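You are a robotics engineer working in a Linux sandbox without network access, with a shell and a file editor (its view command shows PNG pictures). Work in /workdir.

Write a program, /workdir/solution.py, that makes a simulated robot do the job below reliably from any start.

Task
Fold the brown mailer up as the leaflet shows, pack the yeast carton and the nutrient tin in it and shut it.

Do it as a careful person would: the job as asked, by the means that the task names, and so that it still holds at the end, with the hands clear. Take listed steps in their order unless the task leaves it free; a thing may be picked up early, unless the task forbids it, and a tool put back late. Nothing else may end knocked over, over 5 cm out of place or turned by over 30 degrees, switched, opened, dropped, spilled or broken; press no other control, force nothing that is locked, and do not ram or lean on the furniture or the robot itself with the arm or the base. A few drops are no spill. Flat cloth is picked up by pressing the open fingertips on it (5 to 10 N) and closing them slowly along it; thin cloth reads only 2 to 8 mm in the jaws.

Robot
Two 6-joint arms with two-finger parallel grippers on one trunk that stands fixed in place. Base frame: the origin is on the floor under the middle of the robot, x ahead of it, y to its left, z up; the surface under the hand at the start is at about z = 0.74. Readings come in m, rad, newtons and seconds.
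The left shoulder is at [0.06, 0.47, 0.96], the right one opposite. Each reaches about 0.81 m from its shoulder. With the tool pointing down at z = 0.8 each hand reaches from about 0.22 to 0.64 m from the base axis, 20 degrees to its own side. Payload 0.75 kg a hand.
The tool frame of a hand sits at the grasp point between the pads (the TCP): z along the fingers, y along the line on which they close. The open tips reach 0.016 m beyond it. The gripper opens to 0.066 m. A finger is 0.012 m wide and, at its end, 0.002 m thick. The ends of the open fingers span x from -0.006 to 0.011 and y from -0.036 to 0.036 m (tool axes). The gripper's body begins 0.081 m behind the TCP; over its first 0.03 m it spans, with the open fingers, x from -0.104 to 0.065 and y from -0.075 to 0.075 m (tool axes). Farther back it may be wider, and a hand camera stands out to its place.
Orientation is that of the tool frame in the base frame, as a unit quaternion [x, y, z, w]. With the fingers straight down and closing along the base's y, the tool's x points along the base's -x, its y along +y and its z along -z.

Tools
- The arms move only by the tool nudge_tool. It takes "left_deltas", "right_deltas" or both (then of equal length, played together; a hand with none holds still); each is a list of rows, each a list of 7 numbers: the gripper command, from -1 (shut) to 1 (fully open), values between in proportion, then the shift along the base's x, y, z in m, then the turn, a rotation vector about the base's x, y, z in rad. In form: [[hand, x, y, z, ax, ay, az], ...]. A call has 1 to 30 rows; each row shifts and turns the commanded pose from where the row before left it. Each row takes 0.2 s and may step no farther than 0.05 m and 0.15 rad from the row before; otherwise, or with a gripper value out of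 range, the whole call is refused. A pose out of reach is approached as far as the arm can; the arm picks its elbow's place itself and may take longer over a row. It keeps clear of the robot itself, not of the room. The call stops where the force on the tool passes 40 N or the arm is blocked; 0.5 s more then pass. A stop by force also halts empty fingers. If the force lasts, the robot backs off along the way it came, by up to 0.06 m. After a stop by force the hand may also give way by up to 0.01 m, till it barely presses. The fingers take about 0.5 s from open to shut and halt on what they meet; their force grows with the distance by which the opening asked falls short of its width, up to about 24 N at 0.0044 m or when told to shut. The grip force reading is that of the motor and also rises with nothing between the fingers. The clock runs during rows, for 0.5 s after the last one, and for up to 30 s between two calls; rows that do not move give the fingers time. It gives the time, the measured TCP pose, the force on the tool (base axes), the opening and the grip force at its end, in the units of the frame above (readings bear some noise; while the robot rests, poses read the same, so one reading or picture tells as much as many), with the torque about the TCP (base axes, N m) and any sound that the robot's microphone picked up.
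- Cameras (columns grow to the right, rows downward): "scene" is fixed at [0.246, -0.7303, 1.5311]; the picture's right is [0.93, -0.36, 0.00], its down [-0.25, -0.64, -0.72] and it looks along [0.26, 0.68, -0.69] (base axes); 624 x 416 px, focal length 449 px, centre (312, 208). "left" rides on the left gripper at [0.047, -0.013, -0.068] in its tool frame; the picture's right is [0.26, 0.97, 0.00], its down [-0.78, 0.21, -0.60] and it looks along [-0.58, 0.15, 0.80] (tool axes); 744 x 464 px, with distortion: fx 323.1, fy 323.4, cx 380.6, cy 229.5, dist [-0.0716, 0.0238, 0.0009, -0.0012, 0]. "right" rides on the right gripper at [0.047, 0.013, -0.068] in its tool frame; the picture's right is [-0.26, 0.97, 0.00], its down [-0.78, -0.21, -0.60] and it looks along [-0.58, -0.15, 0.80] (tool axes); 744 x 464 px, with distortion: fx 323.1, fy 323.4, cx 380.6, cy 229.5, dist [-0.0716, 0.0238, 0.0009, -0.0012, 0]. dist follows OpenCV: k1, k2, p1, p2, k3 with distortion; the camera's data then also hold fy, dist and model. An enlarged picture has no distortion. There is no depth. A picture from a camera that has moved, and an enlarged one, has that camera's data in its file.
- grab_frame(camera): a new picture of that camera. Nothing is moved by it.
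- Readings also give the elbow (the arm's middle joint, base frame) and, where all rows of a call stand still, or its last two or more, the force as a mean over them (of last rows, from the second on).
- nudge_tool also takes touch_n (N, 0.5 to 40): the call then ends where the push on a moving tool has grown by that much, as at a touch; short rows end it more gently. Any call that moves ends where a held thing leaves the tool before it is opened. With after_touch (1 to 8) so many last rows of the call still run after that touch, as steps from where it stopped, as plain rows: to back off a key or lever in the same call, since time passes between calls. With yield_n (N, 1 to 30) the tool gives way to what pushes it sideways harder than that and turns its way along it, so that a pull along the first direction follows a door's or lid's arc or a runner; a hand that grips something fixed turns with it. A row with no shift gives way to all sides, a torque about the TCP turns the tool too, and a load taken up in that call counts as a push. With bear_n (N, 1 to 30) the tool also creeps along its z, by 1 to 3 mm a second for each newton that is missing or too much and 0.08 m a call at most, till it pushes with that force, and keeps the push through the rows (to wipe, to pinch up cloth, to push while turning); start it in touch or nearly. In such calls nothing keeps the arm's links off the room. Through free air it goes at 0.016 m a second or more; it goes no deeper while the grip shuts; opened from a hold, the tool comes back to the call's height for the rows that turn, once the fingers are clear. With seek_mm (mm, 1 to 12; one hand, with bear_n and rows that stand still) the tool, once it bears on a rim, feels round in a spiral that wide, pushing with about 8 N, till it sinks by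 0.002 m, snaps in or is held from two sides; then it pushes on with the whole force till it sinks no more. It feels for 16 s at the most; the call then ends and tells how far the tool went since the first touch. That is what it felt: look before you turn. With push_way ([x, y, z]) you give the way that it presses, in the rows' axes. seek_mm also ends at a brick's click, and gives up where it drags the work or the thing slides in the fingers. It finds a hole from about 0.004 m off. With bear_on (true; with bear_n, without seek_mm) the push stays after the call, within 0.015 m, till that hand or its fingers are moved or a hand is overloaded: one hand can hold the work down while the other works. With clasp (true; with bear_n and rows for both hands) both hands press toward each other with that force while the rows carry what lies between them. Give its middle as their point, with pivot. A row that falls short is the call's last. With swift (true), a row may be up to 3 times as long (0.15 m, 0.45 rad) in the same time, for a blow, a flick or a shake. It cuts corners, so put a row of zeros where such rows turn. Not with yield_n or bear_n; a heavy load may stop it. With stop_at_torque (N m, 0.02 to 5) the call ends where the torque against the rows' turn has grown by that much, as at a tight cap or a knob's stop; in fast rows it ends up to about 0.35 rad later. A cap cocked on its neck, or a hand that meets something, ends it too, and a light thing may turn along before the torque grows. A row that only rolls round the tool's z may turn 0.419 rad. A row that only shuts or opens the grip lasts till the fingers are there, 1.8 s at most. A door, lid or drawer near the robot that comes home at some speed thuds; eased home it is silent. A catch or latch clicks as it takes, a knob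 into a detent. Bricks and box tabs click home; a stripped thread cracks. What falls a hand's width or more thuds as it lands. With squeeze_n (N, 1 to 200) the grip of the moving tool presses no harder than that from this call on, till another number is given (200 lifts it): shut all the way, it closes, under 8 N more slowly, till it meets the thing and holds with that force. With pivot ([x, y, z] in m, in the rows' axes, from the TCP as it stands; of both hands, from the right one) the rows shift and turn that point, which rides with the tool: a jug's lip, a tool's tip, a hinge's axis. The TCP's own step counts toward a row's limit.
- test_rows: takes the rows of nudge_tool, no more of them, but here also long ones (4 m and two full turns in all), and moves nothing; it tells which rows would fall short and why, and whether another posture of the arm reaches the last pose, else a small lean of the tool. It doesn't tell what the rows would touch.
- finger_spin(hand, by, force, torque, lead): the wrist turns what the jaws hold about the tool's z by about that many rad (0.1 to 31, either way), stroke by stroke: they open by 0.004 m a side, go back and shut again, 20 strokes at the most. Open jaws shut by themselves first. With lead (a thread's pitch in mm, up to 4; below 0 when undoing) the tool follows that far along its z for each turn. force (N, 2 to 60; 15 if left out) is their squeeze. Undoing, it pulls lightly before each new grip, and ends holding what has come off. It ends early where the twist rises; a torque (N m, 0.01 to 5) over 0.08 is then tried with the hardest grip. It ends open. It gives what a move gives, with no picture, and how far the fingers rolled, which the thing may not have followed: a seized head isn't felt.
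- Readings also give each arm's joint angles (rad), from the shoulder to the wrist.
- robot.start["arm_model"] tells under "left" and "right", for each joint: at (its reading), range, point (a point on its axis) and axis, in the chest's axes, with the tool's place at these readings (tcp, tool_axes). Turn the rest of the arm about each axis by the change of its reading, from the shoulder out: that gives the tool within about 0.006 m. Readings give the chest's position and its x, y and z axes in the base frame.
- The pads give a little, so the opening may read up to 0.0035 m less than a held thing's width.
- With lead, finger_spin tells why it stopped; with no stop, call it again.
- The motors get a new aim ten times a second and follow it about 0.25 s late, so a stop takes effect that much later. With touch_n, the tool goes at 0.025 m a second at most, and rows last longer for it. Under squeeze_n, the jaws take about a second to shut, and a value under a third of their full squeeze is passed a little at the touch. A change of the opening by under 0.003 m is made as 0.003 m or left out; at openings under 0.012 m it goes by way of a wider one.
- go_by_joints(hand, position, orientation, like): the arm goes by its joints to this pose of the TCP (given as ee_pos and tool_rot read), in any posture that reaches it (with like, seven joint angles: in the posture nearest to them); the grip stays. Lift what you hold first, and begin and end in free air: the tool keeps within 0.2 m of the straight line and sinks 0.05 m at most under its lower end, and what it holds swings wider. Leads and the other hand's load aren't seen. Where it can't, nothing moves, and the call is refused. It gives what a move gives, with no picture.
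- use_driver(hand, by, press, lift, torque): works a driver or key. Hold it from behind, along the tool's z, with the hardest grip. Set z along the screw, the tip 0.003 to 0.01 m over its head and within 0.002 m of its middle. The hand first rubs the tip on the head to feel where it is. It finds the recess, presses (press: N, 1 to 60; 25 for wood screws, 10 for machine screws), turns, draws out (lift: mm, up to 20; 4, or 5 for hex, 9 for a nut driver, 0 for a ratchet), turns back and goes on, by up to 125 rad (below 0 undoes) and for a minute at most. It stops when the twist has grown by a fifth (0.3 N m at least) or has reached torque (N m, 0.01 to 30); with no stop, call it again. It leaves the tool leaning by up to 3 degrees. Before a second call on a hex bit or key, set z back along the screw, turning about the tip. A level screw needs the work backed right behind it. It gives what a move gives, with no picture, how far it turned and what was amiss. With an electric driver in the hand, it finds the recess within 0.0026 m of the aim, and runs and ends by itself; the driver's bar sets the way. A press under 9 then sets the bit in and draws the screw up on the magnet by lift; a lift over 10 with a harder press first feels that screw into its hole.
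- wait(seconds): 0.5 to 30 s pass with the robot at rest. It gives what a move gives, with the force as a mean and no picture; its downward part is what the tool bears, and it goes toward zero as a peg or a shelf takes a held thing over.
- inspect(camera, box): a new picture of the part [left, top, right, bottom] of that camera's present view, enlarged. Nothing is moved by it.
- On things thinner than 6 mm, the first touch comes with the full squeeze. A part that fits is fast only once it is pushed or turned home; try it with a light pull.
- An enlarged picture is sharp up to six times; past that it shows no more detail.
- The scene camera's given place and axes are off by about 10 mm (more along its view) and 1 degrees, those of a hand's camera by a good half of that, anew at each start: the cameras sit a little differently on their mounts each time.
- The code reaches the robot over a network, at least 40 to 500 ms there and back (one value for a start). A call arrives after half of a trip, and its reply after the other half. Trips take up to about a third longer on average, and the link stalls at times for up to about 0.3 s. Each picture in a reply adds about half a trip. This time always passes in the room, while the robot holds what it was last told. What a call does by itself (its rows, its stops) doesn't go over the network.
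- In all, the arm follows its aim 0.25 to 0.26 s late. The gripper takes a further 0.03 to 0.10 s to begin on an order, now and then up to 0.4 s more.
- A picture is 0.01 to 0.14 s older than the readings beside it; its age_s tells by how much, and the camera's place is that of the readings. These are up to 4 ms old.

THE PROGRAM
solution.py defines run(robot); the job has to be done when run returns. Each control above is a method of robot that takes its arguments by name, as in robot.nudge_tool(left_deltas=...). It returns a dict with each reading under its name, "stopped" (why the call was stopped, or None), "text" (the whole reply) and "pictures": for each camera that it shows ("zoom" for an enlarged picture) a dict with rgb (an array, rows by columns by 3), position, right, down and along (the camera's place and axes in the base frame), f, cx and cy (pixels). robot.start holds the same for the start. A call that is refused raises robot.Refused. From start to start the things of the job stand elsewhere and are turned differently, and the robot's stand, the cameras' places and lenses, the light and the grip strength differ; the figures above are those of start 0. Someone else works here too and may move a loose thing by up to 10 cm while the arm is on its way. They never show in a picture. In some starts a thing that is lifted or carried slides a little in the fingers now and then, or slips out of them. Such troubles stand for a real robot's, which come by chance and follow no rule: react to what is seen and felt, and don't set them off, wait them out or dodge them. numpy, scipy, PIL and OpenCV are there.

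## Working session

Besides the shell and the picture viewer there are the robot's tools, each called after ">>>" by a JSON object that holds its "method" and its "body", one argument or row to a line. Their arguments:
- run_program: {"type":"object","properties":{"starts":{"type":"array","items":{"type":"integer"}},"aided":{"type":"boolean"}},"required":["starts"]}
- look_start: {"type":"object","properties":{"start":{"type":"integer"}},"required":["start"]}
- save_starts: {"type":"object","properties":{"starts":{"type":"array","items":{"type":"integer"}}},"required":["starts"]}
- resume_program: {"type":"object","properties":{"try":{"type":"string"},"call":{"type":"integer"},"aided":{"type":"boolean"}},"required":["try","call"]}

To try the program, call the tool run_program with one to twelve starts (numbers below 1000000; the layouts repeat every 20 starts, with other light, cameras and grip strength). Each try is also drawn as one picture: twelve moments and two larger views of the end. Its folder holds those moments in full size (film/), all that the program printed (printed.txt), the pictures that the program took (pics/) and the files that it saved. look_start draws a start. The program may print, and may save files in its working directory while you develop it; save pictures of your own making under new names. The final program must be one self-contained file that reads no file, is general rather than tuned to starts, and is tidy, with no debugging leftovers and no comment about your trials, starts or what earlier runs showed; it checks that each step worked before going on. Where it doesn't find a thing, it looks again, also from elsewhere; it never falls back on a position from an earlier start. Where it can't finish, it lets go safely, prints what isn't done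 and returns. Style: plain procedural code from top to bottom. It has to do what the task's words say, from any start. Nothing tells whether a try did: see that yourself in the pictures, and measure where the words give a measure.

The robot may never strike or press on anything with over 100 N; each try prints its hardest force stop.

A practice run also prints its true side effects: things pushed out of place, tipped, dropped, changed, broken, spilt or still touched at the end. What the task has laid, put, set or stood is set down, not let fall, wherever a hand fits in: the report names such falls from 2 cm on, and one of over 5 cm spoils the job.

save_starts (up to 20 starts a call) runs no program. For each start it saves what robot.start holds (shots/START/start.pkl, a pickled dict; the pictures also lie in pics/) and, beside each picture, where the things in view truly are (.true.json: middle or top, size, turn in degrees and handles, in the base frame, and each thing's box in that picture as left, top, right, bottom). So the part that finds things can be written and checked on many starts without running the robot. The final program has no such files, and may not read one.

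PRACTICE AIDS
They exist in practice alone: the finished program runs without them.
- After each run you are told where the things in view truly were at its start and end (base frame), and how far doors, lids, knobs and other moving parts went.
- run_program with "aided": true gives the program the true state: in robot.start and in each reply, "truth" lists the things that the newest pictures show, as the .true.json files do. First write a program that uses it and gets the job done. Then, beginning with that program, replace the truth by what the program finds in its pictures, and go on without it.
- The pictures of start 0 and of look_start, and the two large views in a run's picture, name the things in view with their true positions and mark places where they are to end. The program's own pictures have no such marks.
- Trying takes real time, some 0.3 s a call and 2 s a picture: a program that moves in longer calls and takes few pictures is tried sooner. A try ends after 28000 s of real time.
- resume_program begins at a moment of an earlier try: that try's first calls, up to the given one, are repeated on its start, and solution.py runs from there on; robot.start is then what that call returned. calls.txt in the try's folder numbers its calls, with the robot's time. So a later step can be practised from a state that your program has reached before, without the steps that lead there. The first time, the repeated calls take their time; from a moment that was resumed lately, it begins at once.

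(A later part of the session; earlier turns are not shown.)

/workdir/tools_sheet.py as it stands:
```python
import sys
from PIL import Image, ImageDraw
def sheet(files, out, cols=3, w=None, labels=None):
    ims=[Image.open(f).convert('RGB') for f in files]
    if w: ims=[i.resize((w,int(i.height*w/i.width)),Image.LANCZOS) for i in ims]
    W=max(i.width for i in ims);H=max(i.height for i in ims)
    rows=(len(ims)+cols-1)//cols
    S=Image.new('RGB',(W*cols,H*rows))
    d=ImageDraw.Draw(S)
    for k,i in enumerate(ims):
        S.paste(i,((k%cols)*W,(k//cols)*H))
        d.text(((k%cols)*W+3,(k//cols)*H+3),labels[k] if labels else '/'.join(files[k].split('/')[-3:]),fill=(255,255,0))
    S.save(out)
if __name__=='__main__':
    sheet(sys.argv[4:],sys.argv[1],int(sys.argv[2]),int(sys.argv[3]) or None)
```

View /workdir/v/s1.png

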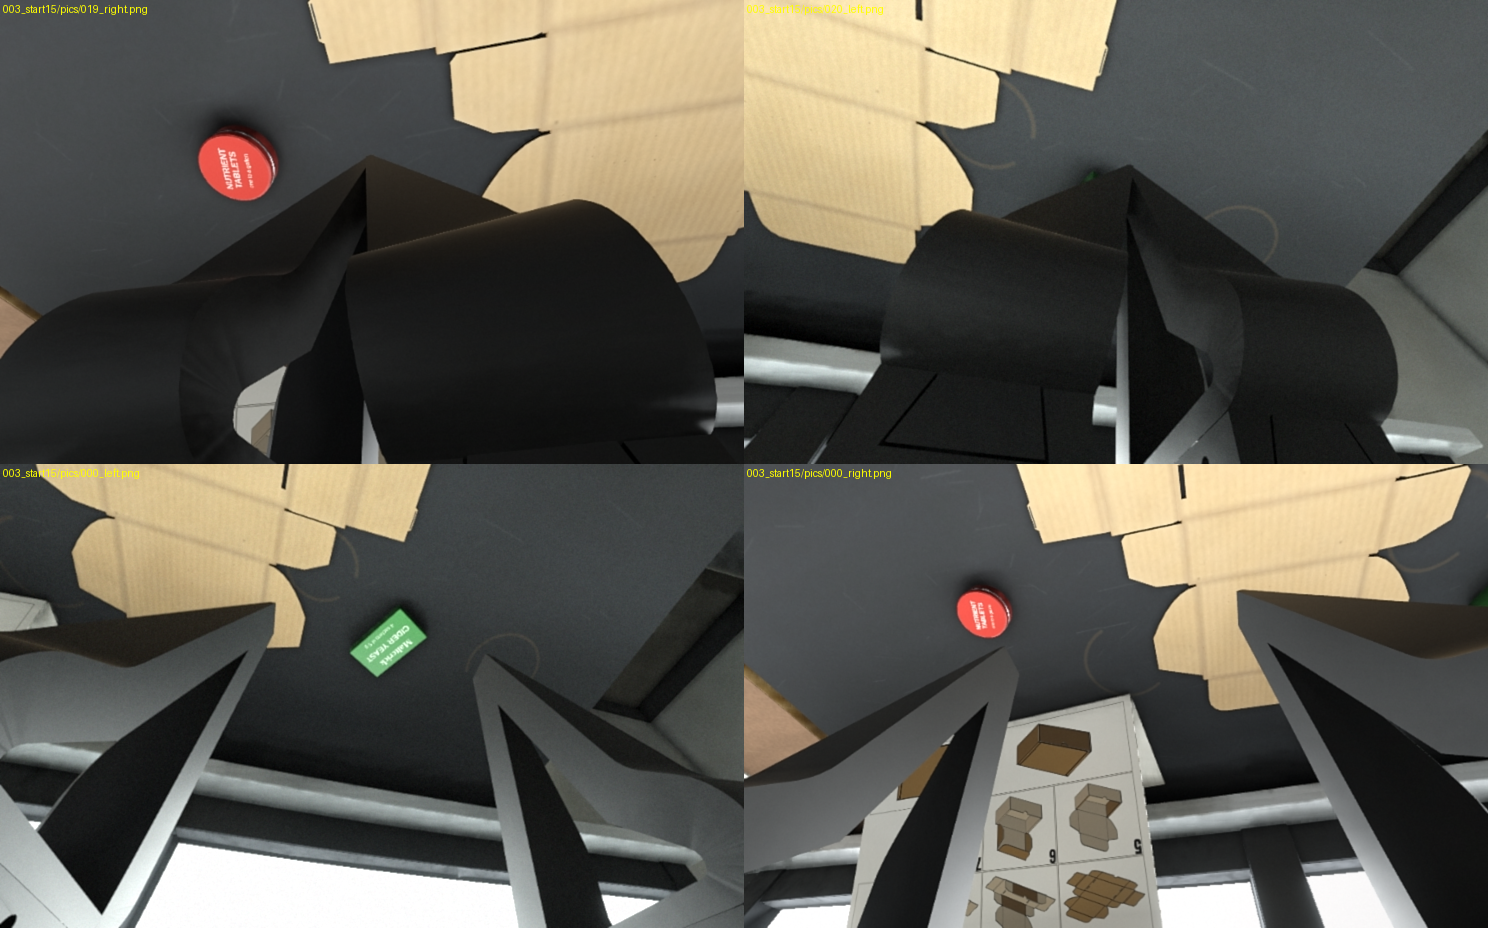

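```bash
cd /workdir
cat > kin.py <<'E'
import numpy as np
from scipy.spatial.transform import Rotation as Rot
def rx(a): c,s=np.cos(a),np.sin(a); return np.array([[1,0,0],[0,c,-s],[0,s,c]])
def ry(a): c,s=np.cos(a),np.sin(a); return np.array([[c,0,s],[0,1,0],[-s,0,c]])
def rz(a): c,s=np.cos(a),np.sin(a); return np.array([[c,-s,0],[s,c,0],[0,0,1]])
def expm(v): return Rot.from_rotvec(v).as_matrix()
def logm(R): return Rot.from_matrix(R).as_rotvec()
IDX=[0,1,3,4,5,6]
def load_model(start):
    M={}
    ch=np.array(start['chest position'])
    for h in('left','right'):
        m=start['arm_model'][h]
        ax=np.array(m['axis'])[IDX]; ax/=np.linalg.norm(ax,axis=1)[:,None]
        M[h]=dict(at=np.array(m['at'])[IDX],rng=np.array(m['range'])[IDX],pt=np.array(m['point'])[IDX]+[0,0,0.96],ax=ax,
                  p=np.array(m['tcp'])+[0,0,0.96],R=Rot.from_matrix(np.array(m['tool_axes']).T).as_matrix())
    return M
def fk(m,q,full=False):
    R=np.eye(3);t=np.zeros(3);pts=[];axs=[]
    Rs=Rot.from_rotvec(m['ax']*(q-m['at'])[:,None]).as_matrix()
    for i in range(6):
        pts.append(R@m['pt'][i]+t);axs.append(R@m['ax'][i])
        t=t+R@(m['pt'][i]-Rs[i]@m['pt'][i]);R=R@Rs[i]
    p=R@m['p']+t;Rt=R@m['R']
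    if not full: return p,Rt
    pts=np.array(pts);axs=np.array(axs)
    return p,Rt,np.vstack([np.cross(axs,p-pts).T,axs.T]),pts
def ik(m,p,R,q0,n=30):
    q=np.array(q0,float)
    for _ in range(n):
        pp,RR,J,_=fk(m,q,True)
        e=np.r_[p-pp,logm(R@RR.T)]
        if np.abs(e).max()<1e-6: break
        dq=np.linalg.solve(J.T@J+1e-6*np.eye(6),J.T@e)
        q=q+dq*min(1,0.3/np.abs(dq).max())
    return q,np.abs(e).max()
def frame(z,y=None,x=None):
    z=np.array(z,float);z/=np.linalg.norm(z)
    if y is not None:
        y=np.array(y,float);y-=z*(y@z);y/=np.linalg.norm(y);x=np.cross(y,z)
    else:
        x=np.array(x,float);x-=z*(x@z);x/=np.linalg.norm(x);y=np.cross(z,x)
    return np.c_[x,y,z]
DOWN=frame([0,0,-1],[0,1,0])
E
cat > dev.py <<'E'
import numpy as np, pickle, json
from kin import *
np.set_printoptions(precision=4,suppress=True,linewidth=160)
S={};LOG=[]
H=('left','right')
def init(robot):
    S['robot']=robot; S['r']=robot.start
    S['M']=load_model(pickle.load(open('/workdir/shots/0/start.pkl','rb')))
    S['cmd']={h:pose(h) for h in H}
    S['g']={h:min(1,robot.start[h+'_finger_gap']/0.033-1) for h in H}
    S['truth']={}
    upd(robot.start)
def upd(r):
    for t in r.get('truth',[]): S['truth'][t['name'].replace('brown mailer ','')]=t
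    S['seen']=[t['name'].replace('brown mailer ','') for t in r.get('truth',[])]
def pose(h):
    r=S['r'];return np.array(r[h+'_ee_pos']),Rot.from_quat(r[h+'_tool_rot']).as_matrix()
def joints(h): return np.array(S['r'][h+'_joint angles'])[IDX]
def send(paths,**kw):
    "paths: hand -> list of (p,R,g) commanded"
    n=max(len(v) for v in paths.values())
    for k in range(0,n,30):
        args={}
        for h,path in paths.items():
            path=list(path)+[path[-1]]*(n-len(path));rows=[]
            for p,R,g in path[k:k+30]:
                p0,R0=S['cmd'][h]
                rows.append([float(g),*map(float,p-p0),*map(float,logm(R@R0.T))]);S['cmd'][h]=(np.array(p),R);S['g'][h]=g
            args[h+'_deltas']=rows
        r=S['robot'].nudge_tool(**args,**kw);S['r']=r;upd(r)
        LOG.append(dict(cmd=dict(S['cmd']),r={k:v for k,v in r.items() if k not in('pictures','truth')}))
        if r['stopped']: print('STOP',r['stopped']);break
    return r
def line(h,p=None,R=None,g=None,step=0.03,astep=0.12,frm=None,n=None):
    p0,R0=frm[:2] if frm else S['cmd'][h]
    p=p0 if p is None else np.array(p,float);R=R0 if R is None else R
    g=(frm[2] if frm else S['g'][h]) if g is None else g
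    w=logm(R@R0.T)
    n=n or max(1,int(np.ceil(max(np.linalg.norm(p-p0)/step,np.linalg.norm(w)/astep))))
    return [(p0+(p-p0)*(i+1)/n,expm(w*(i+1)/n)@R0,g) for i in range(n)]
def move(h,p=None,R=None,g=None,step=0.03,**kw): return send({h:line(h,p,R,g,step)},**kw)
def grab(c):
    r=S['robot'].grab_frame(camera=c);upd(r);return r['pictures'][c]
def zoom(c,box):
    r=S['robot'].inspect(camera=c,box=[int(b) for b in box]);upd(r);return r['pictures']['zoom']
def proj(pic,P):
    d=np.array(P)-pic['position'];z=d@np.array(pic['along'])
    return np.stack([pic['cx']+pic['f']*(d@np.array(pic['right']))/z,pic['cy']+pic['f']*(d@np.array(pic['down']))/z],-1)
def zoom_at(P,w=104):
    c=proj(S.setdefault('scene',S['robot'].start.get('pictures',{}).get('scene')) or S.__setitem__('scene',grab('scene')) or S['scene'],P);h=w*2/3
    l=np.clip(c[0]-w/2,0,624-w);t=np.clip(c[1]-h/2,0,416-h)
    return zoom('scene',[l,t,l+w,t+h])
def save(): pickle.dump(LOG,open('log.pkl','wb'))
E
cat > solution.py <<'E'
import sys; sys.path.insert(0,'/workdir')
from dev import *
def run(robot):
    init(robot)
    send({'left':line('left',[0.3,0.35,1.05],DOWN),'right':line('right',[0.3,-0.35,1.05],DOWN)})
    for P in ([0.28,0.15,0.74],[0.28,-0.08,0.74],[0.45,0.12,0.74],[0.45,-0.08,0.74]): zoom_at(P,125)
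    zoom_at([0.38,0.03,0.74],230)
    for g in (1,-1):
      for a in (0,np.pi/2):
        move('right',[0.35,-0.3,1.0],rz(a)@rx(-0.55*(a==0))@ry(0.55*(a!=0))@DOWN,g); send({'right':line('right',n=4)})
        p,R=pose('right');zoom_at(p-R[:,2]*0.07,270);zoom_at(p-R[:,2]*0.02,104)
    rng=np.random.default_rng(0)
    for i in range(40):
        paths={}
        for h,s in (('left',1),('right',-1)):
            if i%8==0:
                p=np.array([rng.uniform(0.25,0.42),s*rng.uniform(0.12,0.3),rng.uniform(0.85,0.92)]);R=rx(-s*rng.uniform(0,0.7))@rz(rng.uniform(-0.7,0.7))@DOWN
            else:
                p,R=S['cmd'][h];sc=rng.choice([0.003,0.01,0.02]);p=p+rng.normal(size=3)*sc;R=expm(rng.normal(size=3)*sc*3)@R;p[2]=max(p[2],0.83);p[1]=s*max(s*p[1],0.12)
            paths[h]=line(h,p,R,1);paths[h]+=paths[h][-1:]*2
        send(paths)
    save()
E
```

```text
(no output)
```

>>> {"method": "run_program", "body": {
  "starts": [15]
}}

```text
start 15: the program ran to its end; ended at 82 s after 62 calls; force stops 0; side effects: none; picture: runs/004_start15/film.png
truly, at the start (base frame, m): brown mailer middle [0.3, 0.035, 0.741], turned -92.0 degrees; yeast carton middle [0.483, 0.268, 0.749], turned -31.0 degrees; brown mailer inside top [0.304, 0.035, 0.743], turned -92.0 degrees; nutrient tin middle [0.393, -0.273, 0.749], turned 162.0 degrees; brown mailer right back ear middle [0.385, -0.086, 0.741], turned to 0.0 degrees (shut 90.0, open 0.0); brown mailer right outer wall middle [0.294, -0.089, 0.741], turned to 0.0 degrees (shut 90.0, open 0.0); brown mailer right wall top middle [0.293, -0.123, 0.741], turned to 0.0 degrees (shut 90.0, open 0.0); brown mailer right inner wall middle [0.292, -0.156, 0.741], turned to 0.0 degrees (shut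 90.0, open 0.0); brown mailer right front ear middle [0.204, -0.079, 0.741], turned to -0.0 degrees (shut 90.0, open 0.0); brown mailer right lid wing middle [0.479, -0.077, 0.741], turned to 0.0 degrees (shut 90.0, open 0.0); brown mailer back wall middle [0.392, 0.031, 0.741], turned to -0.0 degrees (shut 90.0, open 0.0); brown mailer left inner wall middle [0.308, 0.226, 0.741], turned to 0.0 degrees (shut 90.0, open 0.0); brown mailer left wall top middle [0.306, 0.193, 0.741], turned to 0.0 degrees (shut 90.0, open 0.0); brown mailer left outer wall middle [0.305, 0.159, 0.741], turned to 0.0 degrees (shut 90.0, open 0.0); brown mailer left back ear middle [0.395, 0.148, 0.741], turned to 0.0 degrees (shut 90.0, open 0.0); brown mailer lid middle [0.482, 0.027, 0.741], turned to -0.0 degrees (shut 90.0, open 0.0)
truly, at the end (base frame, m): brown mailer middle [0.3, 0.035, 0.741], turned -92.0 degrees; yeast carton middle [0.483, 0.268, 0.749], turned -31.0 degrees; brown mailer inside top [0.304, 0.035, 0.743], turned -92.0 degrees; nutrient tin middle [0.393, -0.273, 0.749], turned 162.0 degrees; brown mailer left inner wall middle [0.308, 0.226, 0.741], turned to 0.0 degrees (shut 90.0, open 0.0); brown mailer left wall top middle [0.306, 0.193, 0.741], turned to 0.0 degrees (shut 90.0, open 0.0); brown mailer left outer wall middle [0.305, 0.159, 0.741], turned to 0.0 degrees (shut 90.0, open 0.0); brown mailer left back ear middle [0.395, 0.148, 0.741], turned to 0.0 degrees (shut 90.0, open 0.0); brown mailer left front ear middle [0.214, 0.156, 0.741], turned to -0.0 degrees (shut 90.0, open 0.0); brown mailer left lid wing middle [0.487, 0.132, 0.741], turned to 0.0 degrees (shut 90.0, open 0.0); brown mailer right inner wall middle [0.292, -0.156, 0.741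], turned to 0.0 degrees (shut 90.0, open 0.0); brown mailer back wall middle [0.392, 0.031, 0.741], turned to -0.0 degrees (shut 90.0, open 0.0); brown mailer right wall top middle [0.293, -0.123, 0.741], turned to 0.0 degrees (shut 90.0, open 0.0); brown mailer front wall middle [0.208, 0.039, 0.741], turned to 0.0 degrees (shut 90.0, open 0.0); brown mailer right back ear middle [0.385, -0.086, 0.741], turned to 0.0 degrees (shut 90.0, open 0.0); brown mailer lid middle [0.482, 0.027, 0.741], turned to -0.0 degrees (shut 90.0, open 0.0)
truly, parts that move: brown mailer right back ear turns from 90 (shut) to 0 (open) degrees: 0 at the start, 0 to 0 on the way, 0 at the end; brown mailer right outer wall turns from 90 (shut) to 0 (open) degrees: 0 at the start, 0 to 0 on the way, 0 at the end; brown mailer right wall top turns from 90 (shut) to 0 (open) degrees: 0 at the start, 0 to 0 on the way, 0 at the end; brown mailer right inner wall turns from 90 (shut) to 0 (open) degrees: 0 at the start, 0 to 0 on the way, 0 at the end; brown mailer right front ear turns from 90 (shut) to 0 (open) degrees: -0 at the start, -0 to -0 on the way, -0 at the end; brown mailer right lid wing turns from 90 (shut) to 0 (open) degrees: 0 at the start, 0 to 0 on the way, 0 at the end; brown mailer back wall turns from 90 (shut) to 0 (open) degrees: -0 at the start, -0 to -0 on the way, -0 at the end; brown mailer left inner wall turns from 90 (shut) to 0 (open) degrees: 0 at the start, 0 to 0 on the way, 0 at the end
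```

```bash
cd /workdir; ls runs/004*/pics/*.png; python3 tools_sheet.py v/s1.png 3 0 $(ls runs/004*/pics/*zoom.png | tail -9)
```

```text
runs/004_start15/pics/000_left.png
runs/004_start15/pics/000_right.png
runs/004_start15/pics/000_scene.png
runs/004_start15/pics/002_zoom.png
runs/004_start15/pics/003_zoom.png
runs/004_start15/pics/004_zoom.png
runs/004_start15/pics/005_zoom.png
runs/004_start15/pics/006_zoom.png
runs/004_start15/pics/010_zoom.png
runs/004_start15/pics/011_zoom.png
runs/004_start15/pics/015_zoom.png
runs/004_start15/pics/016_zoom.png
runs/004_start15/pics/020_zoom.png
runs/004_start15/pics/021_zoom.png
runs/004_start15/pics/025_zoom.png
runs/004_start15/pics/026_zoom.png
```

View /workdir/v/s1.png

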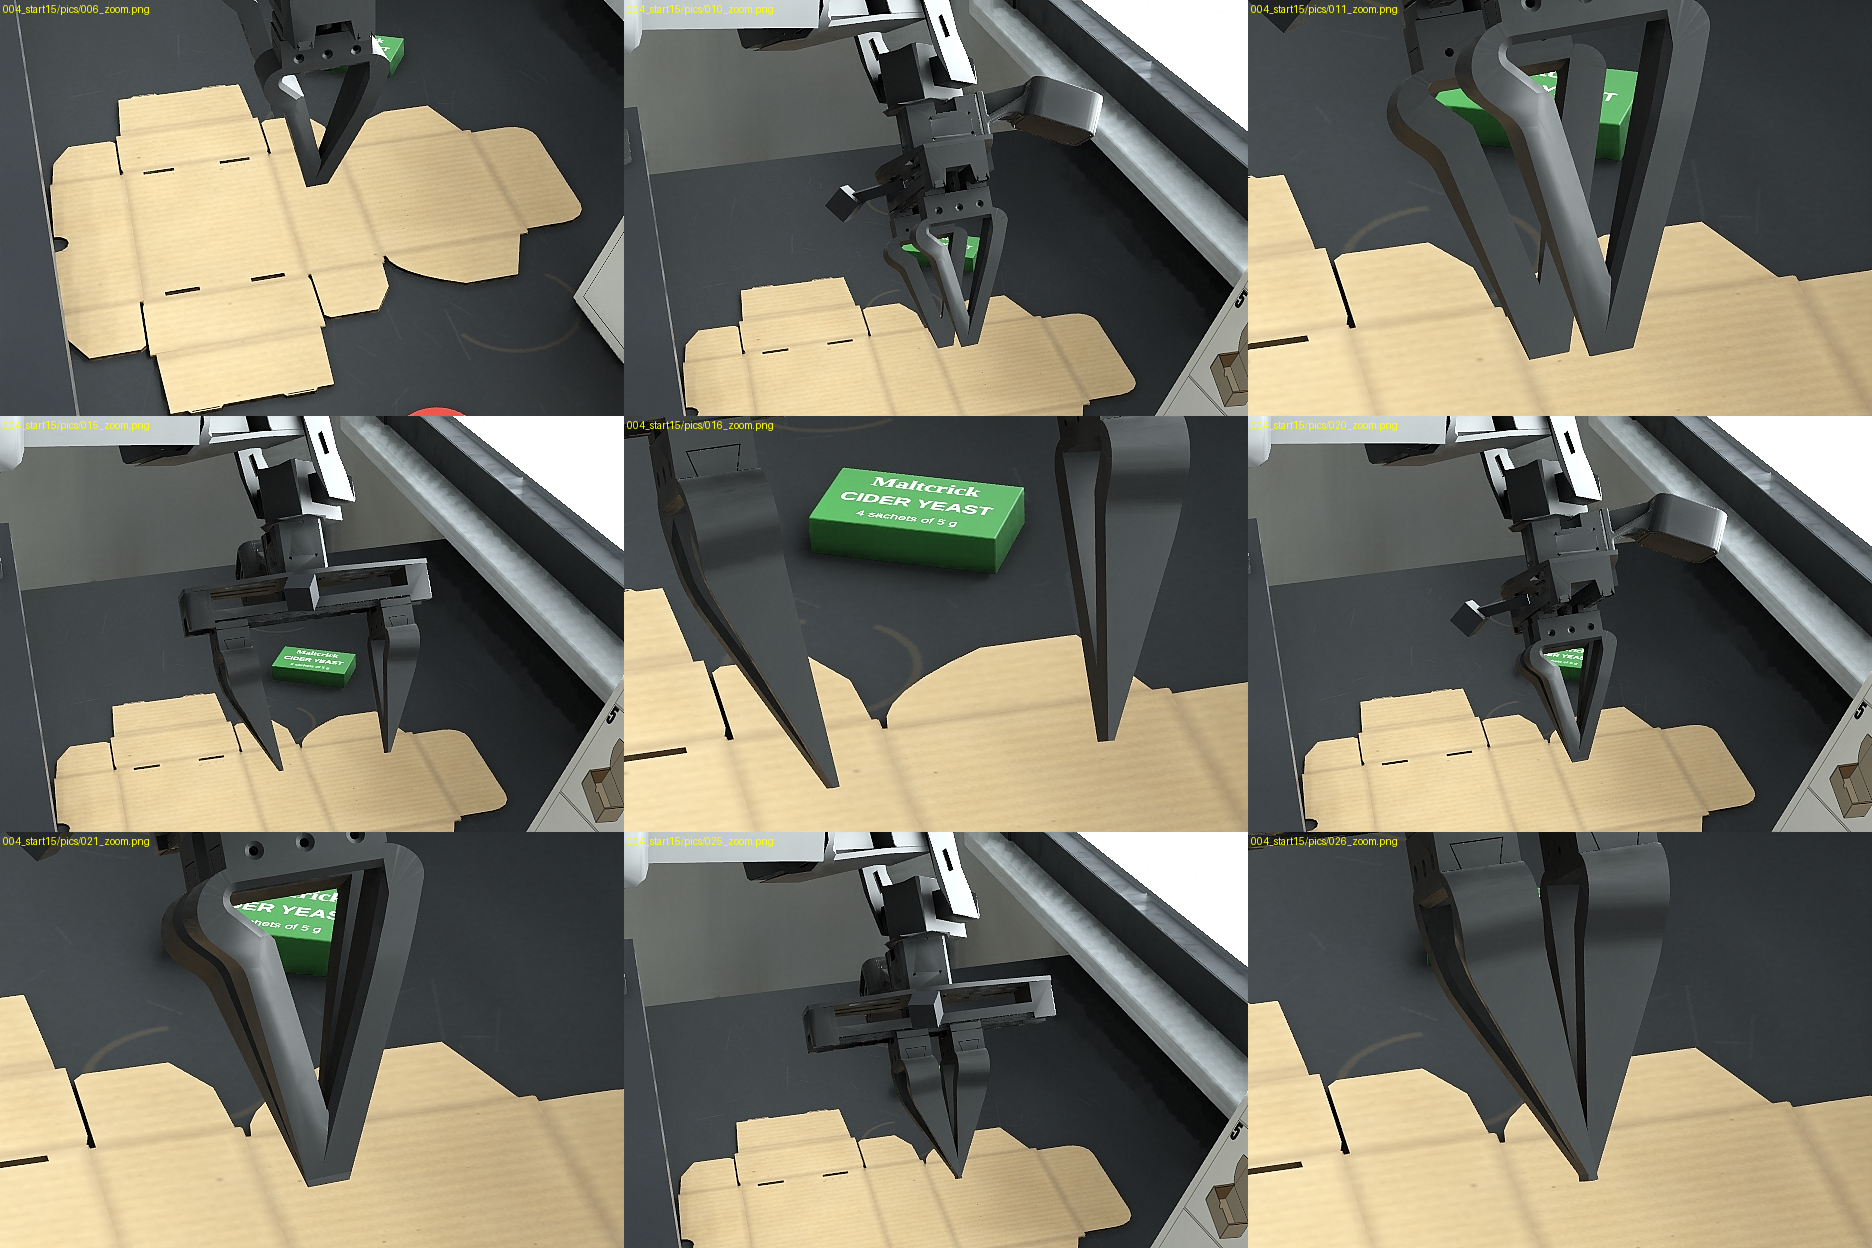

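```bash
cd /workdir; cat > fitj.py <<'E'
import sys; from dev import *
L=pickle.load(open(sys.argv[1],'rb'));M=load_model(pickle.load(open('/workdir/shots/0/start.pkl','rb')))
for h in H:
    D=[];T=[];E=[]
    for l in L[-40:]:
        r=l['r'];q=np.array(r[h+'_joint angles'])[IDX]
        p,R,J,_=fk(M[h],q,True)
        E.append(p-r[h+'_ee_pos'])
        qc,e=ik(M[h],*l['cmd'][h],q)
        D.append(qc-q);T.append(J.T@np.r_[r[h+'_force'],r[h+'_moment']])
    D=np.array(D);T=np.array(T)
    print(h,'fk err',np.mean(E,0),np.std(E,0))
    for j in range(6):
        k,b=np.polyfit(D[:,j],T[:,j],1)
        print(j,'k %.1f b %.2f res %.3f'%(k,b,np.std(T[:,j]-k*D[:,j]-b)),(np.percentile(D[:,j],[0,10,25,50,75,90,100])*1000).round(0),np.percentile(T[:,j],[0,10,90,100]).round(2))
E
python3 fitj.py runs/004*/log.pkl
cat > rect.py <<'E'
from dev import *
import cv2,glob
c=np.array([0.300,0.035,0.743]);yaw=np.radians(-2.3)
u=np.arange(-0.14,0.32,0.0004);v=np.arange(0.24,-0.24,-0.0004)
U,V=np.meshgrid(u,v);P=np.stack([U,V,0*U],-1)@rz(yaw).T+c
out=np.zeros(U.shape+(3,),np.uint8)
for n in (6,2,3,4,5):
    f=glob.glob('runs/004*/pics/%03d_zoom.png'%n)[0];pic=json.load(open(f[:-3]+'json'));im=cv2.imread(f)
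    uv=(proj(pic,P)-0.5).astype(np.float32);w=cv2.remap(im,uv[...,0],uv[...,1],cv2.INTER_LINEAR)
    m=(uv[...,0]>1)&(uv[...,0]<622)&(uv[...,1]>1)&(uv[...,1]<414);out[m]=w[m]
cv2.imwrite('v/rect.png',out)
E
python3 rect.py
```

```text
left fk err [ 0. -0. -0.] [0.0003 0.0003 0.0003]
0 k -25.8 b -0.04 res 0.808 [-13.  -8.  -4.  -1.   3.   7.  11.] [-1.45 -1.22  1.24  1.43]
1 k -25.9 b 0.92 res 1.175 [-24. -21. -17.   2.  22.  25.  28.] [-2.35 -0.47  2.45  3.15]
2 k -236.0 b -2.36 res 2.448 [-37. -27. -19. -13.  -6.  -2.  12.] [-4.97 -4.29  4.59  5.22]
3 k 7.1 b -0.15 res 0.311 [-16. -12.  -5.   8.  15.  19.  30.] [-0.63 -0.48  0.25  0.55]
4 k 40.7 b 0.00 res 2.004 [-12.  -8.  -0.   3.   7.  11.  14.] [-3.45 -2.74  2.81  3.14]
5 k 1.3 b 0.01 res 0.048 [-33. -23. -17.  -7.   3.   9.  12.] [-0.11 -0.07  0.06  0.08]
right fk err [0.0001 0.     0.0001] [0.0003 0.0002 0.0003]
0 k 0.2 b 0.00 res 0.694 [-16.  -7.  -3.   4.  11.  14.  17.] [-1.4  -0.79  1.    1.35]
1 k -13.8 b 0.26 res 1.081 [-16.  -9.  11.  18.  36.  38.  46.] [-2.27 -1.7   0.98  2.18]
2 k -270.6 b -0.65 res 1.999 [-21. -14.  -7.  -3.   4.  10.  13.] [-3.95 -3.31  3.93  4.22]
3 k 1.1 b -0.02 res 0.381 [-25. -15. -13.  -9.  22.  52.  86.] [-0.75 -0.52  0.46  0.61]
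4 k 13.0 b 0.18 res 1.504 [-34. -26. -23. -15.  -7.  -4.  12.] [-2.67 -1.96  1.71  2.72]
5 k -0.1 b -0.01 res 0.057 [-106.  -65.  -31.    6.   11.   13.   23.] [-0.11 -0.08  0.07  0.09]
```

View /workdir/v/rect.png

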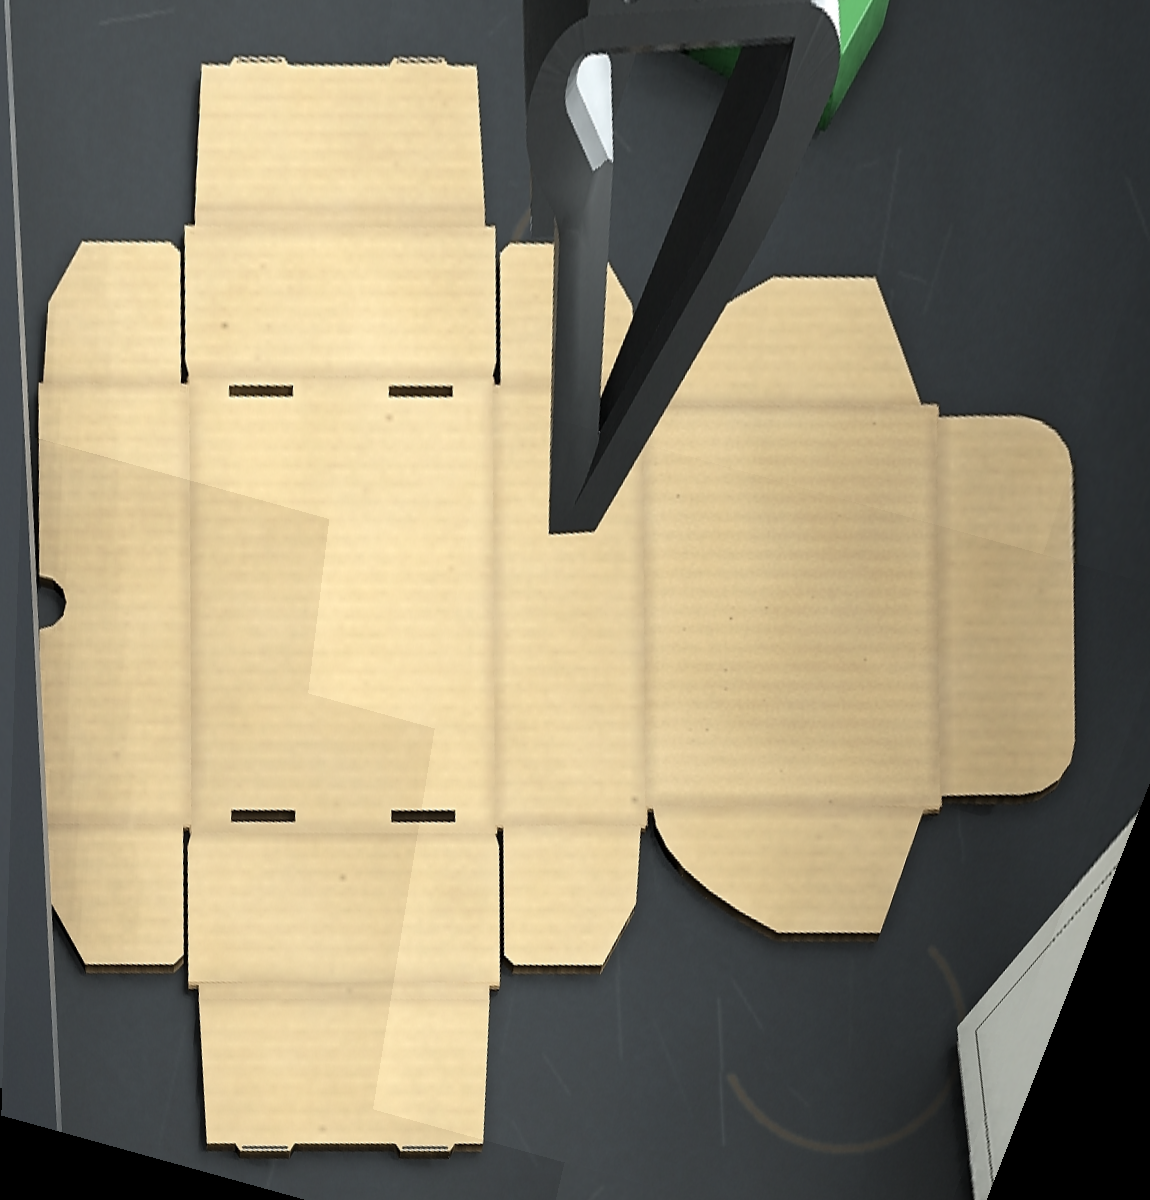

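```bash
cd /workdir; cat > fitj2.py <<'E'
import sys; from dev import *
np.set_printoptions(precision=1,suppress=True,linewidth=200)
L=pickle.load(open(sys.argv[1],'rb'));M=load_model(pickle.load(open('/workdir/shots/0/start.pkl','rb')))
h='left';qp=None
for l in L[-26:]:
    r=l['r'];q=np.array(r[h+'_joint angles'])[IDX]
    p,R,J,_=fk(M[h],q,True)
    qc,e=ik(M[h],*l['cmd'][h],q)
    if qp is not None: print(((qc-qp)*1000).round().astype(int),'d',((qc-q)*1000).round().astype(int),'tau',J.T@np.r_[r[h+'_force'],r[h+'_moment']],'dp',(l['cmd'][h][0]-r[h+'_ee_pos'])*1000,r[h+'_force'])
    qp=qc
print(L[-1]['r']['text'])
E
python3 fitj2.py runs/004*/log.pkl
```

```text
[  75 -143  160  -42  -94  172] d [ -4 -24  -9  14   6 -17] tau [-1.2  0.7 -4.1  0.2 -2.7  0.1] dp [ 2.8 -2.6 15.5] [13.7, -9.8, -3.1]
[-309 -248  574  107 -107 -904] d [ -6 -11  -4   0   0  -7] tau [-0.5  0.4 -3.8  0.5 -2.   0.1] dp [3.3 0.1 4.8] [11.9, -5.4, -4.6]
[ -3  17 -32  -5  19   8] d [ -6   6 -24   2  13  -4] tau [ 0.9  2.4  3.4 -0.2  0.9  0. ] dp [ 6.7 -1.7  3.8] [-6.0, 0.1, -6.0]
[-11 -15   9  -1   9 -17] d [ -1  -9 -13  -1   3  -9] tau [ 0.6  2.   0.9  0.  -0.4  0. ] dp [ 5.8 -1.7  6.4] [0.3, -2.8, -7.1]
[ 38   7   2 -13 -26  49] d [  4  -2 -12  -6   0   3] tau [-0.8  0.8 -0.6 -0.1 -0.5  0. ] dp [ 4.2 -2.2  3.6] [4.2, 0.3, -2.9]
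[-6 -4 -6  7 15  2] d [ -2  -6 -18   2   6  -3] tau [ 0.5  2.5  2.7 -0.5  0.3 -0.1] dp [ 6.6 -2.7  6.6] [-3.1, 0.3, -7.2]
[ -8 -22   3  17  29 -55] d [ -5 -10 -15   4   9  -9] tau [ 0.5  2.4  1.4 -0.2 -0.4 -0. ] dp [ 5.7 -1.6  7.7] [0.2, -2.0, -8.4]
[ 41  48 -25 -48 -16  60] d [  6  24 -22  -7   2   4] tau [ 0.4  0.4  4.  -0.5  2.4  0. ] dp [ 4.3 -3.5 -3.3] [-10.0, 5.6, 3.0]
[  8  24 -18  -4   1   3] d [  7  25 -22  -8   3   8] tau [ 0.5  0.6  4.2 -0.4  2.   0. ] dp [ 3.3 -3.6 -4.1] [-11.1, 5.0, 1.1]
[  91 -179  -64 -185  183 -484] d [ 11 -18 -11 -15  -6   8] tau [-0.4  3.   2.5 -0.4 -0.1  0.1] dp [ 3.7 -3.7  8.4] [-0.1, 1.1, -9.5]
[-3 -4 -8 13 16 -4] d [  8 -15 -15  -7   0  11] tau [-0.3  3.2  2.6 -0.6 -0.2 -0.1] dp [ 3.5 -4.1  9. ] [0.2, 0.9, -10.1]
[-21  -7  11 -16  -5 -12] d [  7 -16  -4 -16  -9  12] tau [ 0.   1.3 -1.2  0.2 -1.6  0. ] dp [ 3.  -0.7  6.1] [5.7, -4.5, -5.8]
[  7 -22  -8  39 -20  -9] d [ 11 -19  -7 -12 -12  10] tau [-0.6  2.2  1.  -0.6 -0.2 -0. ] dp [ 3.1 -3.2  8.5] [3.3, 0.2, -5.9]
[ 12  -4 -17  -7   5  31] d [  9 -20  -8 -12  -9   9] tau [-0.5  3.   2.5 -0.5 -0.   0.1] dp [ 3.3 -2.4  9.5] [0.7, 0.7, -9.0]
[ -42   87  -32   98  -39 -146] d [  2   8  -7  -4 -12   6] tau [ 1.2  0.4  3.9 -0.3  2.5 -0.1] dp [ 4.  -1.5 -1.1] [-10.8, 4.1, 0.6]
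[-26 -15 -10   1  76 -35] d [  5  -7  -6 -15  -4  10] tau [ 0.9  1.7  3.4 -0.3  1.1  0. ] dp [ 2.5 -0.6  3.7] [-6.8, 1.3, -4.9]
[ -1 -14   9   4   4  -8] d [  3 -21   4 -11  -6   6] tau [-0.1  0.6 -3.   0.3 -2.2 -0.1] dp [0.2 0.2 6. ] [9.5, -6.2, -2.8]
[ 163 -150  287  224 -235 1133] d [ -1  -5  12  30  -8 -33] tau [-1.4  0.1 -4.   0.2 -2.2 -0.1] dp [-2.2 -1.3  0.3] [12.2, -5.9, -1.4]
[ -29  109   11  123  -70 -176] d [ -2  25   0  15   1 -21] tau [ 0.1 -2.3 -2.8  0.5 -0.1 -0.1] dp [-1.8  0.2 -7.7] [1.9, -1.6, 7.4]
[-14  32 -24   8  14 -25] d [ -2  26 -13  19   2 -25] tau [ 1.4  0.5  4.  -0.6  1.8 -0.1] dp [ 2.5 -3.1 -3.5] [-10.7, 4.9, 0.5]
[ -32  109 -116  -69   54   99] d [ -1  22 -17  10   6  -8] tau [ 1.4  0.7  4.1 -0.3  1.9  0.1] dp [ 3.2 -2.9 -3. ] [-11.0, 4.2, 0.1]
[-18 -17 -12 -18  34 -17] d [ -3   5 -15  18   3 -27] tau [ 0.6  2.1  3.1 -0.4  0.6  0.1] dp [ 4.9 -3.7  3.2] [-4.9, 1.4, -5.7]
[-58   7 -15  23  34 -75] d [ -7  13 -13  24   6 -31] tau [ 1.4  1.3  3.4 -0.4  1.3 -0. ] dp [ 4.4 -2.8  0.5] [-8.3, 1.2, -2.8]
[  42  117   72  119 -184  -27] d [  0  22  -2  17   4 -21] tau [-0.7 -2.2 -2.6  0.2 -0.4 -0.1] dp [-2.2 -0.8 -6.2] [4.2, -0.1, 5.5]
[ 35 -10   5  -1 -47  55] d [ -4  12  -1  19   3 -22] tau [-0.8 -1.1 -2.5  0.2 -0.8 -0.1] dp [-0.8 -0.7 -3.2] [5.8, -1.4, 1.5]
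time: 82.3
left_ee_pos: [0.3313, 0.2227, 0.8346]
left_tool_rot: [-0.39, 0.89, -0.216, -0.093]
left_force: [5.8, -1.4, 1.5]
left_mean force: [5.63, -1.9, 2.0]
left_moment: [0.0, 0.22, -0.23]
left_finger_gap: 0.066
left_finger_force: 0.1
left_joint angles: [0.524, 0.204, 0.0, 2.238, 0.785, 0.593, 0.71]
left_elbow: [0.1628, 0.41, 1.2419]
right_ee_pos: [0.3598, -0.2857, 0.9078]
right_tool_rot: [-0.244, 0.941, 0.221, 0.075]
right_force: [11.1, 3.1, -3.7]
right_mean force: [11.09, 2.9, -3.2]
right_moment: [0.02, -0.29, -0.18]
right_finger_gap: 0.0656
right_finger_force: 0.0
right_joint angles: [0.309, 0.012, 0.0, 2.175, 0.59, 0.86, -0.569]
right_elbow: [0.12, -0.4512, 1.259]
left joints allow a turn about the tool's z of: [3.665, -2.269]
right joints allow a turn about the tool's z of: [3.491, -2.443]
chest position: [-0.0001, -0.0002, 0.9599]
chest axes: [[1.0, 0.0, 0.0], [0.0, 1.0, 0.0], [0.0, 0.0, 1.0]]
```

```bash
cd /workdir; cat > solution.py <<'E'
import sys; sys.path.insert(0,'/workdir')
from dev import *
def run(robot):
    init(robot)
    send({'left':line('left',[0.3,0.2,0.9],rx(-0.4)@DOWN),'right':line('right',[0.3,-0.2,0.9],rx(0.4)@DOWN)})
    q0={h:ik(S['M'][h],*S['cmd'][h],joints(h))[0] for h in H}
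    def go(dq,n=2):
        paths={}
        for h in H:
            p,R=fk(S['M'][h],q0[h]+dq);paths[h]=line(h,p,R,1);paths[h]+=paths[h][-1:]*n
        r=send(paths)
        print((dq*1000).round().astype(int),*[str(((q0[h]+dq-joints(h))*1000).round().astype(int))+str(r[h+'_force'])+str(r[h+'_moment']) for h in H],r['time'])
    one=np.ones(6)
    for k in range(2):
        for a in (0.06,0,-0.06,0): go(one*a)
    for a in (0.0,0,0,0): go(one*a,10)
    for a in np.r_[-0.004:-0.05:-0.004]: go(one*a,0)
    for j in range(6):
        for a in (0.08,0,-0.08,0): go(np.eye(6)[j]*a)
    save()
E
```

```text
(no output)
```

>>> {"method": "run_program", "body": {
  "starts": [15]
}}

```text
start 15: the program ran to its end; ended at 67 s after 49 calls; force stops 0; side effects: none; picture: runs/005_start15/film.png
truly, at the start (base frame, m): brown mailer middle [0.3, 0.035, 0.741], turned -92.0 degrees; yeast carton middle [0.483, 0.268, 0.749], turned -31.0 degrees; brown mailer inside top [0.304, 0.035, 0.743], turned -92.0 degrees; nutrient tin middle [0.393, -0.273, 0.749], turned 162.0 degrees; brown mailer right back ear middle [0.385, -0.086, 0.741], turned to 0.0 degrees (shut 90.0, open 0.0); brown mailer right outer wall middle [0.294, -0.089, 0.741], turned to 0.0 degrees (shut 90.0, open 0.0); brown mailer right wall top middle [0.293, -0.123, 0.741], turned to 0.0 degrees (shut 90.0, open 0.0); brown mailer right inner wall middle [0.292, -0.156, 0.741], turned to 0.0 degrees (shut 90.0, open 0.0); brown mailer right front ear middle [0.204, -0.079, 0.741], turned to -0.0 degrees (shut 90.0, open 0.0); brown mailer right lid wing middle [0.479, -0.077, 0.741], turned to 0.0 degrees (shut 90.0, open 0.0); brown mailer back wall middle [0.392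, 0.031, 0.741], turned to -0.0 degrees (shut 90.0, open 0.0); brown mailer left inner wall middle [0.308, 0.226, 0.741], turned to 0.0 degrees (shut 90.0, open 0.0); brown mailer left wall top middle [0.306, 0.193, 0.741], turned to 0.0 degrees (shut 90.0, open 0.0); brown mailer left outer wall middle [0.305, 0.159, 0.741], turned to 0.0 degrees (shut 90.0, open 0.0); brown mailer left back ear middle [0.395, 0.148, 0.741], turned to 0.0 degrees (shut 90.0, open 0.0); brown mailer lid middle [0.482, 0.027, 0.741], turned to -0.0 degrees (shut 90.0, open 0.0)
truly, at the end (base frame, m): brown mailer middle [0.3, 0.035, 0.741], turned -92.0 degrees; yeast carton middle [0.483, 0.268, 0.749], turned -31.0 degrees; brown mailer inside top [0.304, 0.035, 0.743], turned -92.0 degrees; nutrient tin middle [0.393, -0.273, 0.749], turned 162.0 degrees; brown mailer left wall top middle [0.306, 0.193, 0.741], turned to 0.0 degrees (shut 90.0, open 0.0); brown mailer left inner wall middle [0.308, 0.226, 0.741], turned to 0.0 degrees (shut 90.0, open 0.0); brown mailer left outer wall middle [0.305, 0.159, 0.741], turned to 0.0 degrees (shut 90.0, open 0.0); brown mailer right inner wall middle [0.292, -0.156, 0.741], turned to 0.0 degrees (shut 90.0, open 0.0); brown mailer right wall top middle [0.293, -0.123, 0.741], turned to 0.0 degrees (shut 90.0, open 0.0); brown mailer left front ear middle [0.214, 0.156, 0.741], turned to -0.0 degrees (shut 90.0, open 0.0); brown mailer left back ear middle [0.395, 0.148, 0.741], turned to 0.0 degrees (shut 90.0, open 0.0); brown mailer right outer wall middle [0.294, -0.089, 0.741], turned to 0.0 degrees (shut 90.0, open 0.0); brown mailer right back ear middle [0.385, -0.086, 0.741], turned to 0.0 degrees (shut 90.0, open 0.0);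 brown mailer right front ear middle [0.204, -0.079, 0.741], turned to -0.0 degrees (shut 90.0, open 0.0); brown mailer front wall middle [0.208, 0.039, 0.741], turned to 0.0 degrees (shut 90.0, open 0.0); brown mailer back wall middle [0.392, 0.031, 0.741], turned to -0.0 degrees (shut 90.0, open 0.0)
truly, parts that move: brown mailer right back ear turns from 90 (shut) to 0 (open) degrees: 0 at the start, 0 to 0 on the way, 0 at the end; brown mailer right outer wall turns from 90 (shut) to 0 (open) degrees: 0 at the start, 0 to 0 on the way, 0 at the end; brown mailer right wall top turns from 90 (shut) to 0 (open) degrees: 0 at the start, 0 to 0 on the way, 0 at the end; brown mailer right inner wall turns from 90 (shut) to 0 (open) degrees: 0 at the start, 0 to 0 on the way, 0 at the end; brown mailer right front ear turns from 90 (shut) to 0 (open) degrees: -0 at the start, -0 to -0 on the way, -0 at the end; brown mailer right lid wing turns from 90 (shut) to 0 (open) degrees: 0 at the start, 0 to 0 on the way, 0 at the end; brown mailer back wall turns from 90 (shut) to 0 (open) degrees: -0 at the start, -0 to -0 on the way, -0 at the end; brown mailer left inner wall turns from 90 (shut) to 0 (open) degrees: 0 at the start, 0 to 0 on the way, 0 at the end
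0   0   0] [  5  -9 -10  -4  -1   5][3.2, -3.4, -7.5][-0.2, -0.26, 0.14] [  1  -4  -5   0  -7 -11][3.4, 1.8, -6.1][-0.09, 0.15, 0.08] 45.2
[0 0 0 0 0 0] [  3  15 -10   1   1   0][-7.6, 5.8, -1.1][-0.09, -0.23, 0.12] [ 1 24 -5 -5 -9 -2][-3.8, -3.8, 2.0][0.02, 0.1, 0.01] 46.4
[ 0  0 80  0  0  0] [ 3 15  1  1 -1  0][4.3, -3.3, 2.4][-0.04, -0.17, 0.09] [  1  24  -2   0 -11  -4][5.0, 3.1, 1.7][-0.08, 0.19, 0.04] 47.9
[0 0 0 0 0 0] [  3  15 -17   2   2  -2][-4.2, 3.4, 0.1][0.18, 0.26, -0.19] [  1  24 -17  -2 -11   0][-6.4, -4.3, -1.8][-0.03, 0.16, 0.06] 49.3
[  0   0 -80   0   0   0] [  0  15 -16   4   2 -11][-6.8, 6.4, -0.2][0.16, 0.27, -0.17] [  1  24 -14   0 -11  -4][-7.3, -5.9, -2.9][0.0, -0.09, -0.02] 50.7
[0 0 0 0 0 0] [  0  15   1   2  -1 -11][3.3, -2.3, 1.4][-0.19, -0.27, 0.14] [  0  24  -3   0  -7 -11][3.5, 1.3, 4.0][-0.17, 0.24, 0.2] 52.1
[ 0  0  0 80  0  0] [ 0 15 -3  7 -1 -9][0.6, -2.4, 0.5][-0.07, -0.31, 0.06] [  0  24  -3   5  -5 -13][0.9, 0.9, 2.7][-0.01, -0.17, -0.01] 53.3
[0 0 0 0 0 0] [ 1 15 -3  1 -3 -4][0.1, -1.5, 1.2][-0.16, -0.21, 0.13] [ 0 24 -3 -5 -5 -6][1.9, 3.1, 2.6][0.12, -0.08, -0.14] 54.5
[  0   0   0 -80   0   0] [ 1 15 -4 -8 -1  5][1.7, -1.2, 1.2][-0.08, -0.04, 0.11] [ 0 24 -3 -5 -5 -4][0.8, 2.0, 0.9][0.16, -0.11, -0.15] 55.8
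[0 0 0 0 0 0] [ 3 15 -6 -3 -1  5][3.0, -4.5, 2.4][0.15, 0.12, -0.11] [ 0 24 -3  0 -7 -4][-0.1, 0.1, 2.6][-0.13, -0.03, 0.06] 57.0
[ 0  0  0  0 80  0] [ 3 15 -6 -1  0  0][2.5, -4.8, 0.5][-0.08, -0.32, 0.07] [ 3 24 -3 -3 -2  1][2.0, 1.3, 2.4][0.07, -0.34, -0.05] 58.2
[0 0 0 0 0 0] [  3  15  -6   2 -10  -7][0.2, 0.4, 1.9][0.16, 0.19, -0.14] [  3  24  -3  -2 -12  -4][-0.9, -1.2, 2.3][-0.09, 0.35, 0.09] 59.4
[  0   0   0   0 -80   0] [ 3 15 -6  1 -4 -6][-0.6, 1.1, 3.2][0.2, 0.23, -0.15] [  1  22  -3   2 -16  -7][-4.6, -5.3, 2.3][-0.09, 0.38, 0.13] 60.6
[0 0 0 0 0 0] [ 1 15 -6 -1  4 -6][0.5, -0.5, 1.8][-0.08, -0.16, 0.07] [ 1 22 -3 -2 -2 -4][-0.5, 2.1, 0.9][0.05, -0.35, -0.09] 61.8
[ 0  0  0  0  0 80] [  0  15  -6   4   4 -11][2.2, -0.4, 0.8][-0.03, 0.04, 0.03] [ 1 22 -3 -2 -7  1][2.6, 0.5, 3.7][-0.15, 0.25, 0.15] 63.0
[0 0 0 0 0 0] [  0  15  -6  -1   2 -11][-2.7, 2.3, 0.8][-0.11, -0.21, 0.17] [ 3 22 -3 -3 -7 -2][0.8, 0.1, 2.4][0.1, 0.02, -0.05] 64.2
[  0   0   0   0   0 -80] [ 0 15 -6 -4  2 -2][0.9, -1.9, 2.5][0.08, 0.0, -0.04] [ 3 22 -3  0 -9 -5][0.4, 0.3, 0.6][-0.08, -0.02, 0.05] 65.6
[0 0 0 0 0 0] [ 0 15 -6  1 -1 -2][-2.2, 1.8, -0.1][-0.13, -0.27, 0.1] [ 3 22 -3  0 -9  0][-3.4, -1.8, 0.0][0.1, -0.32, -0.08] 66.8
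```

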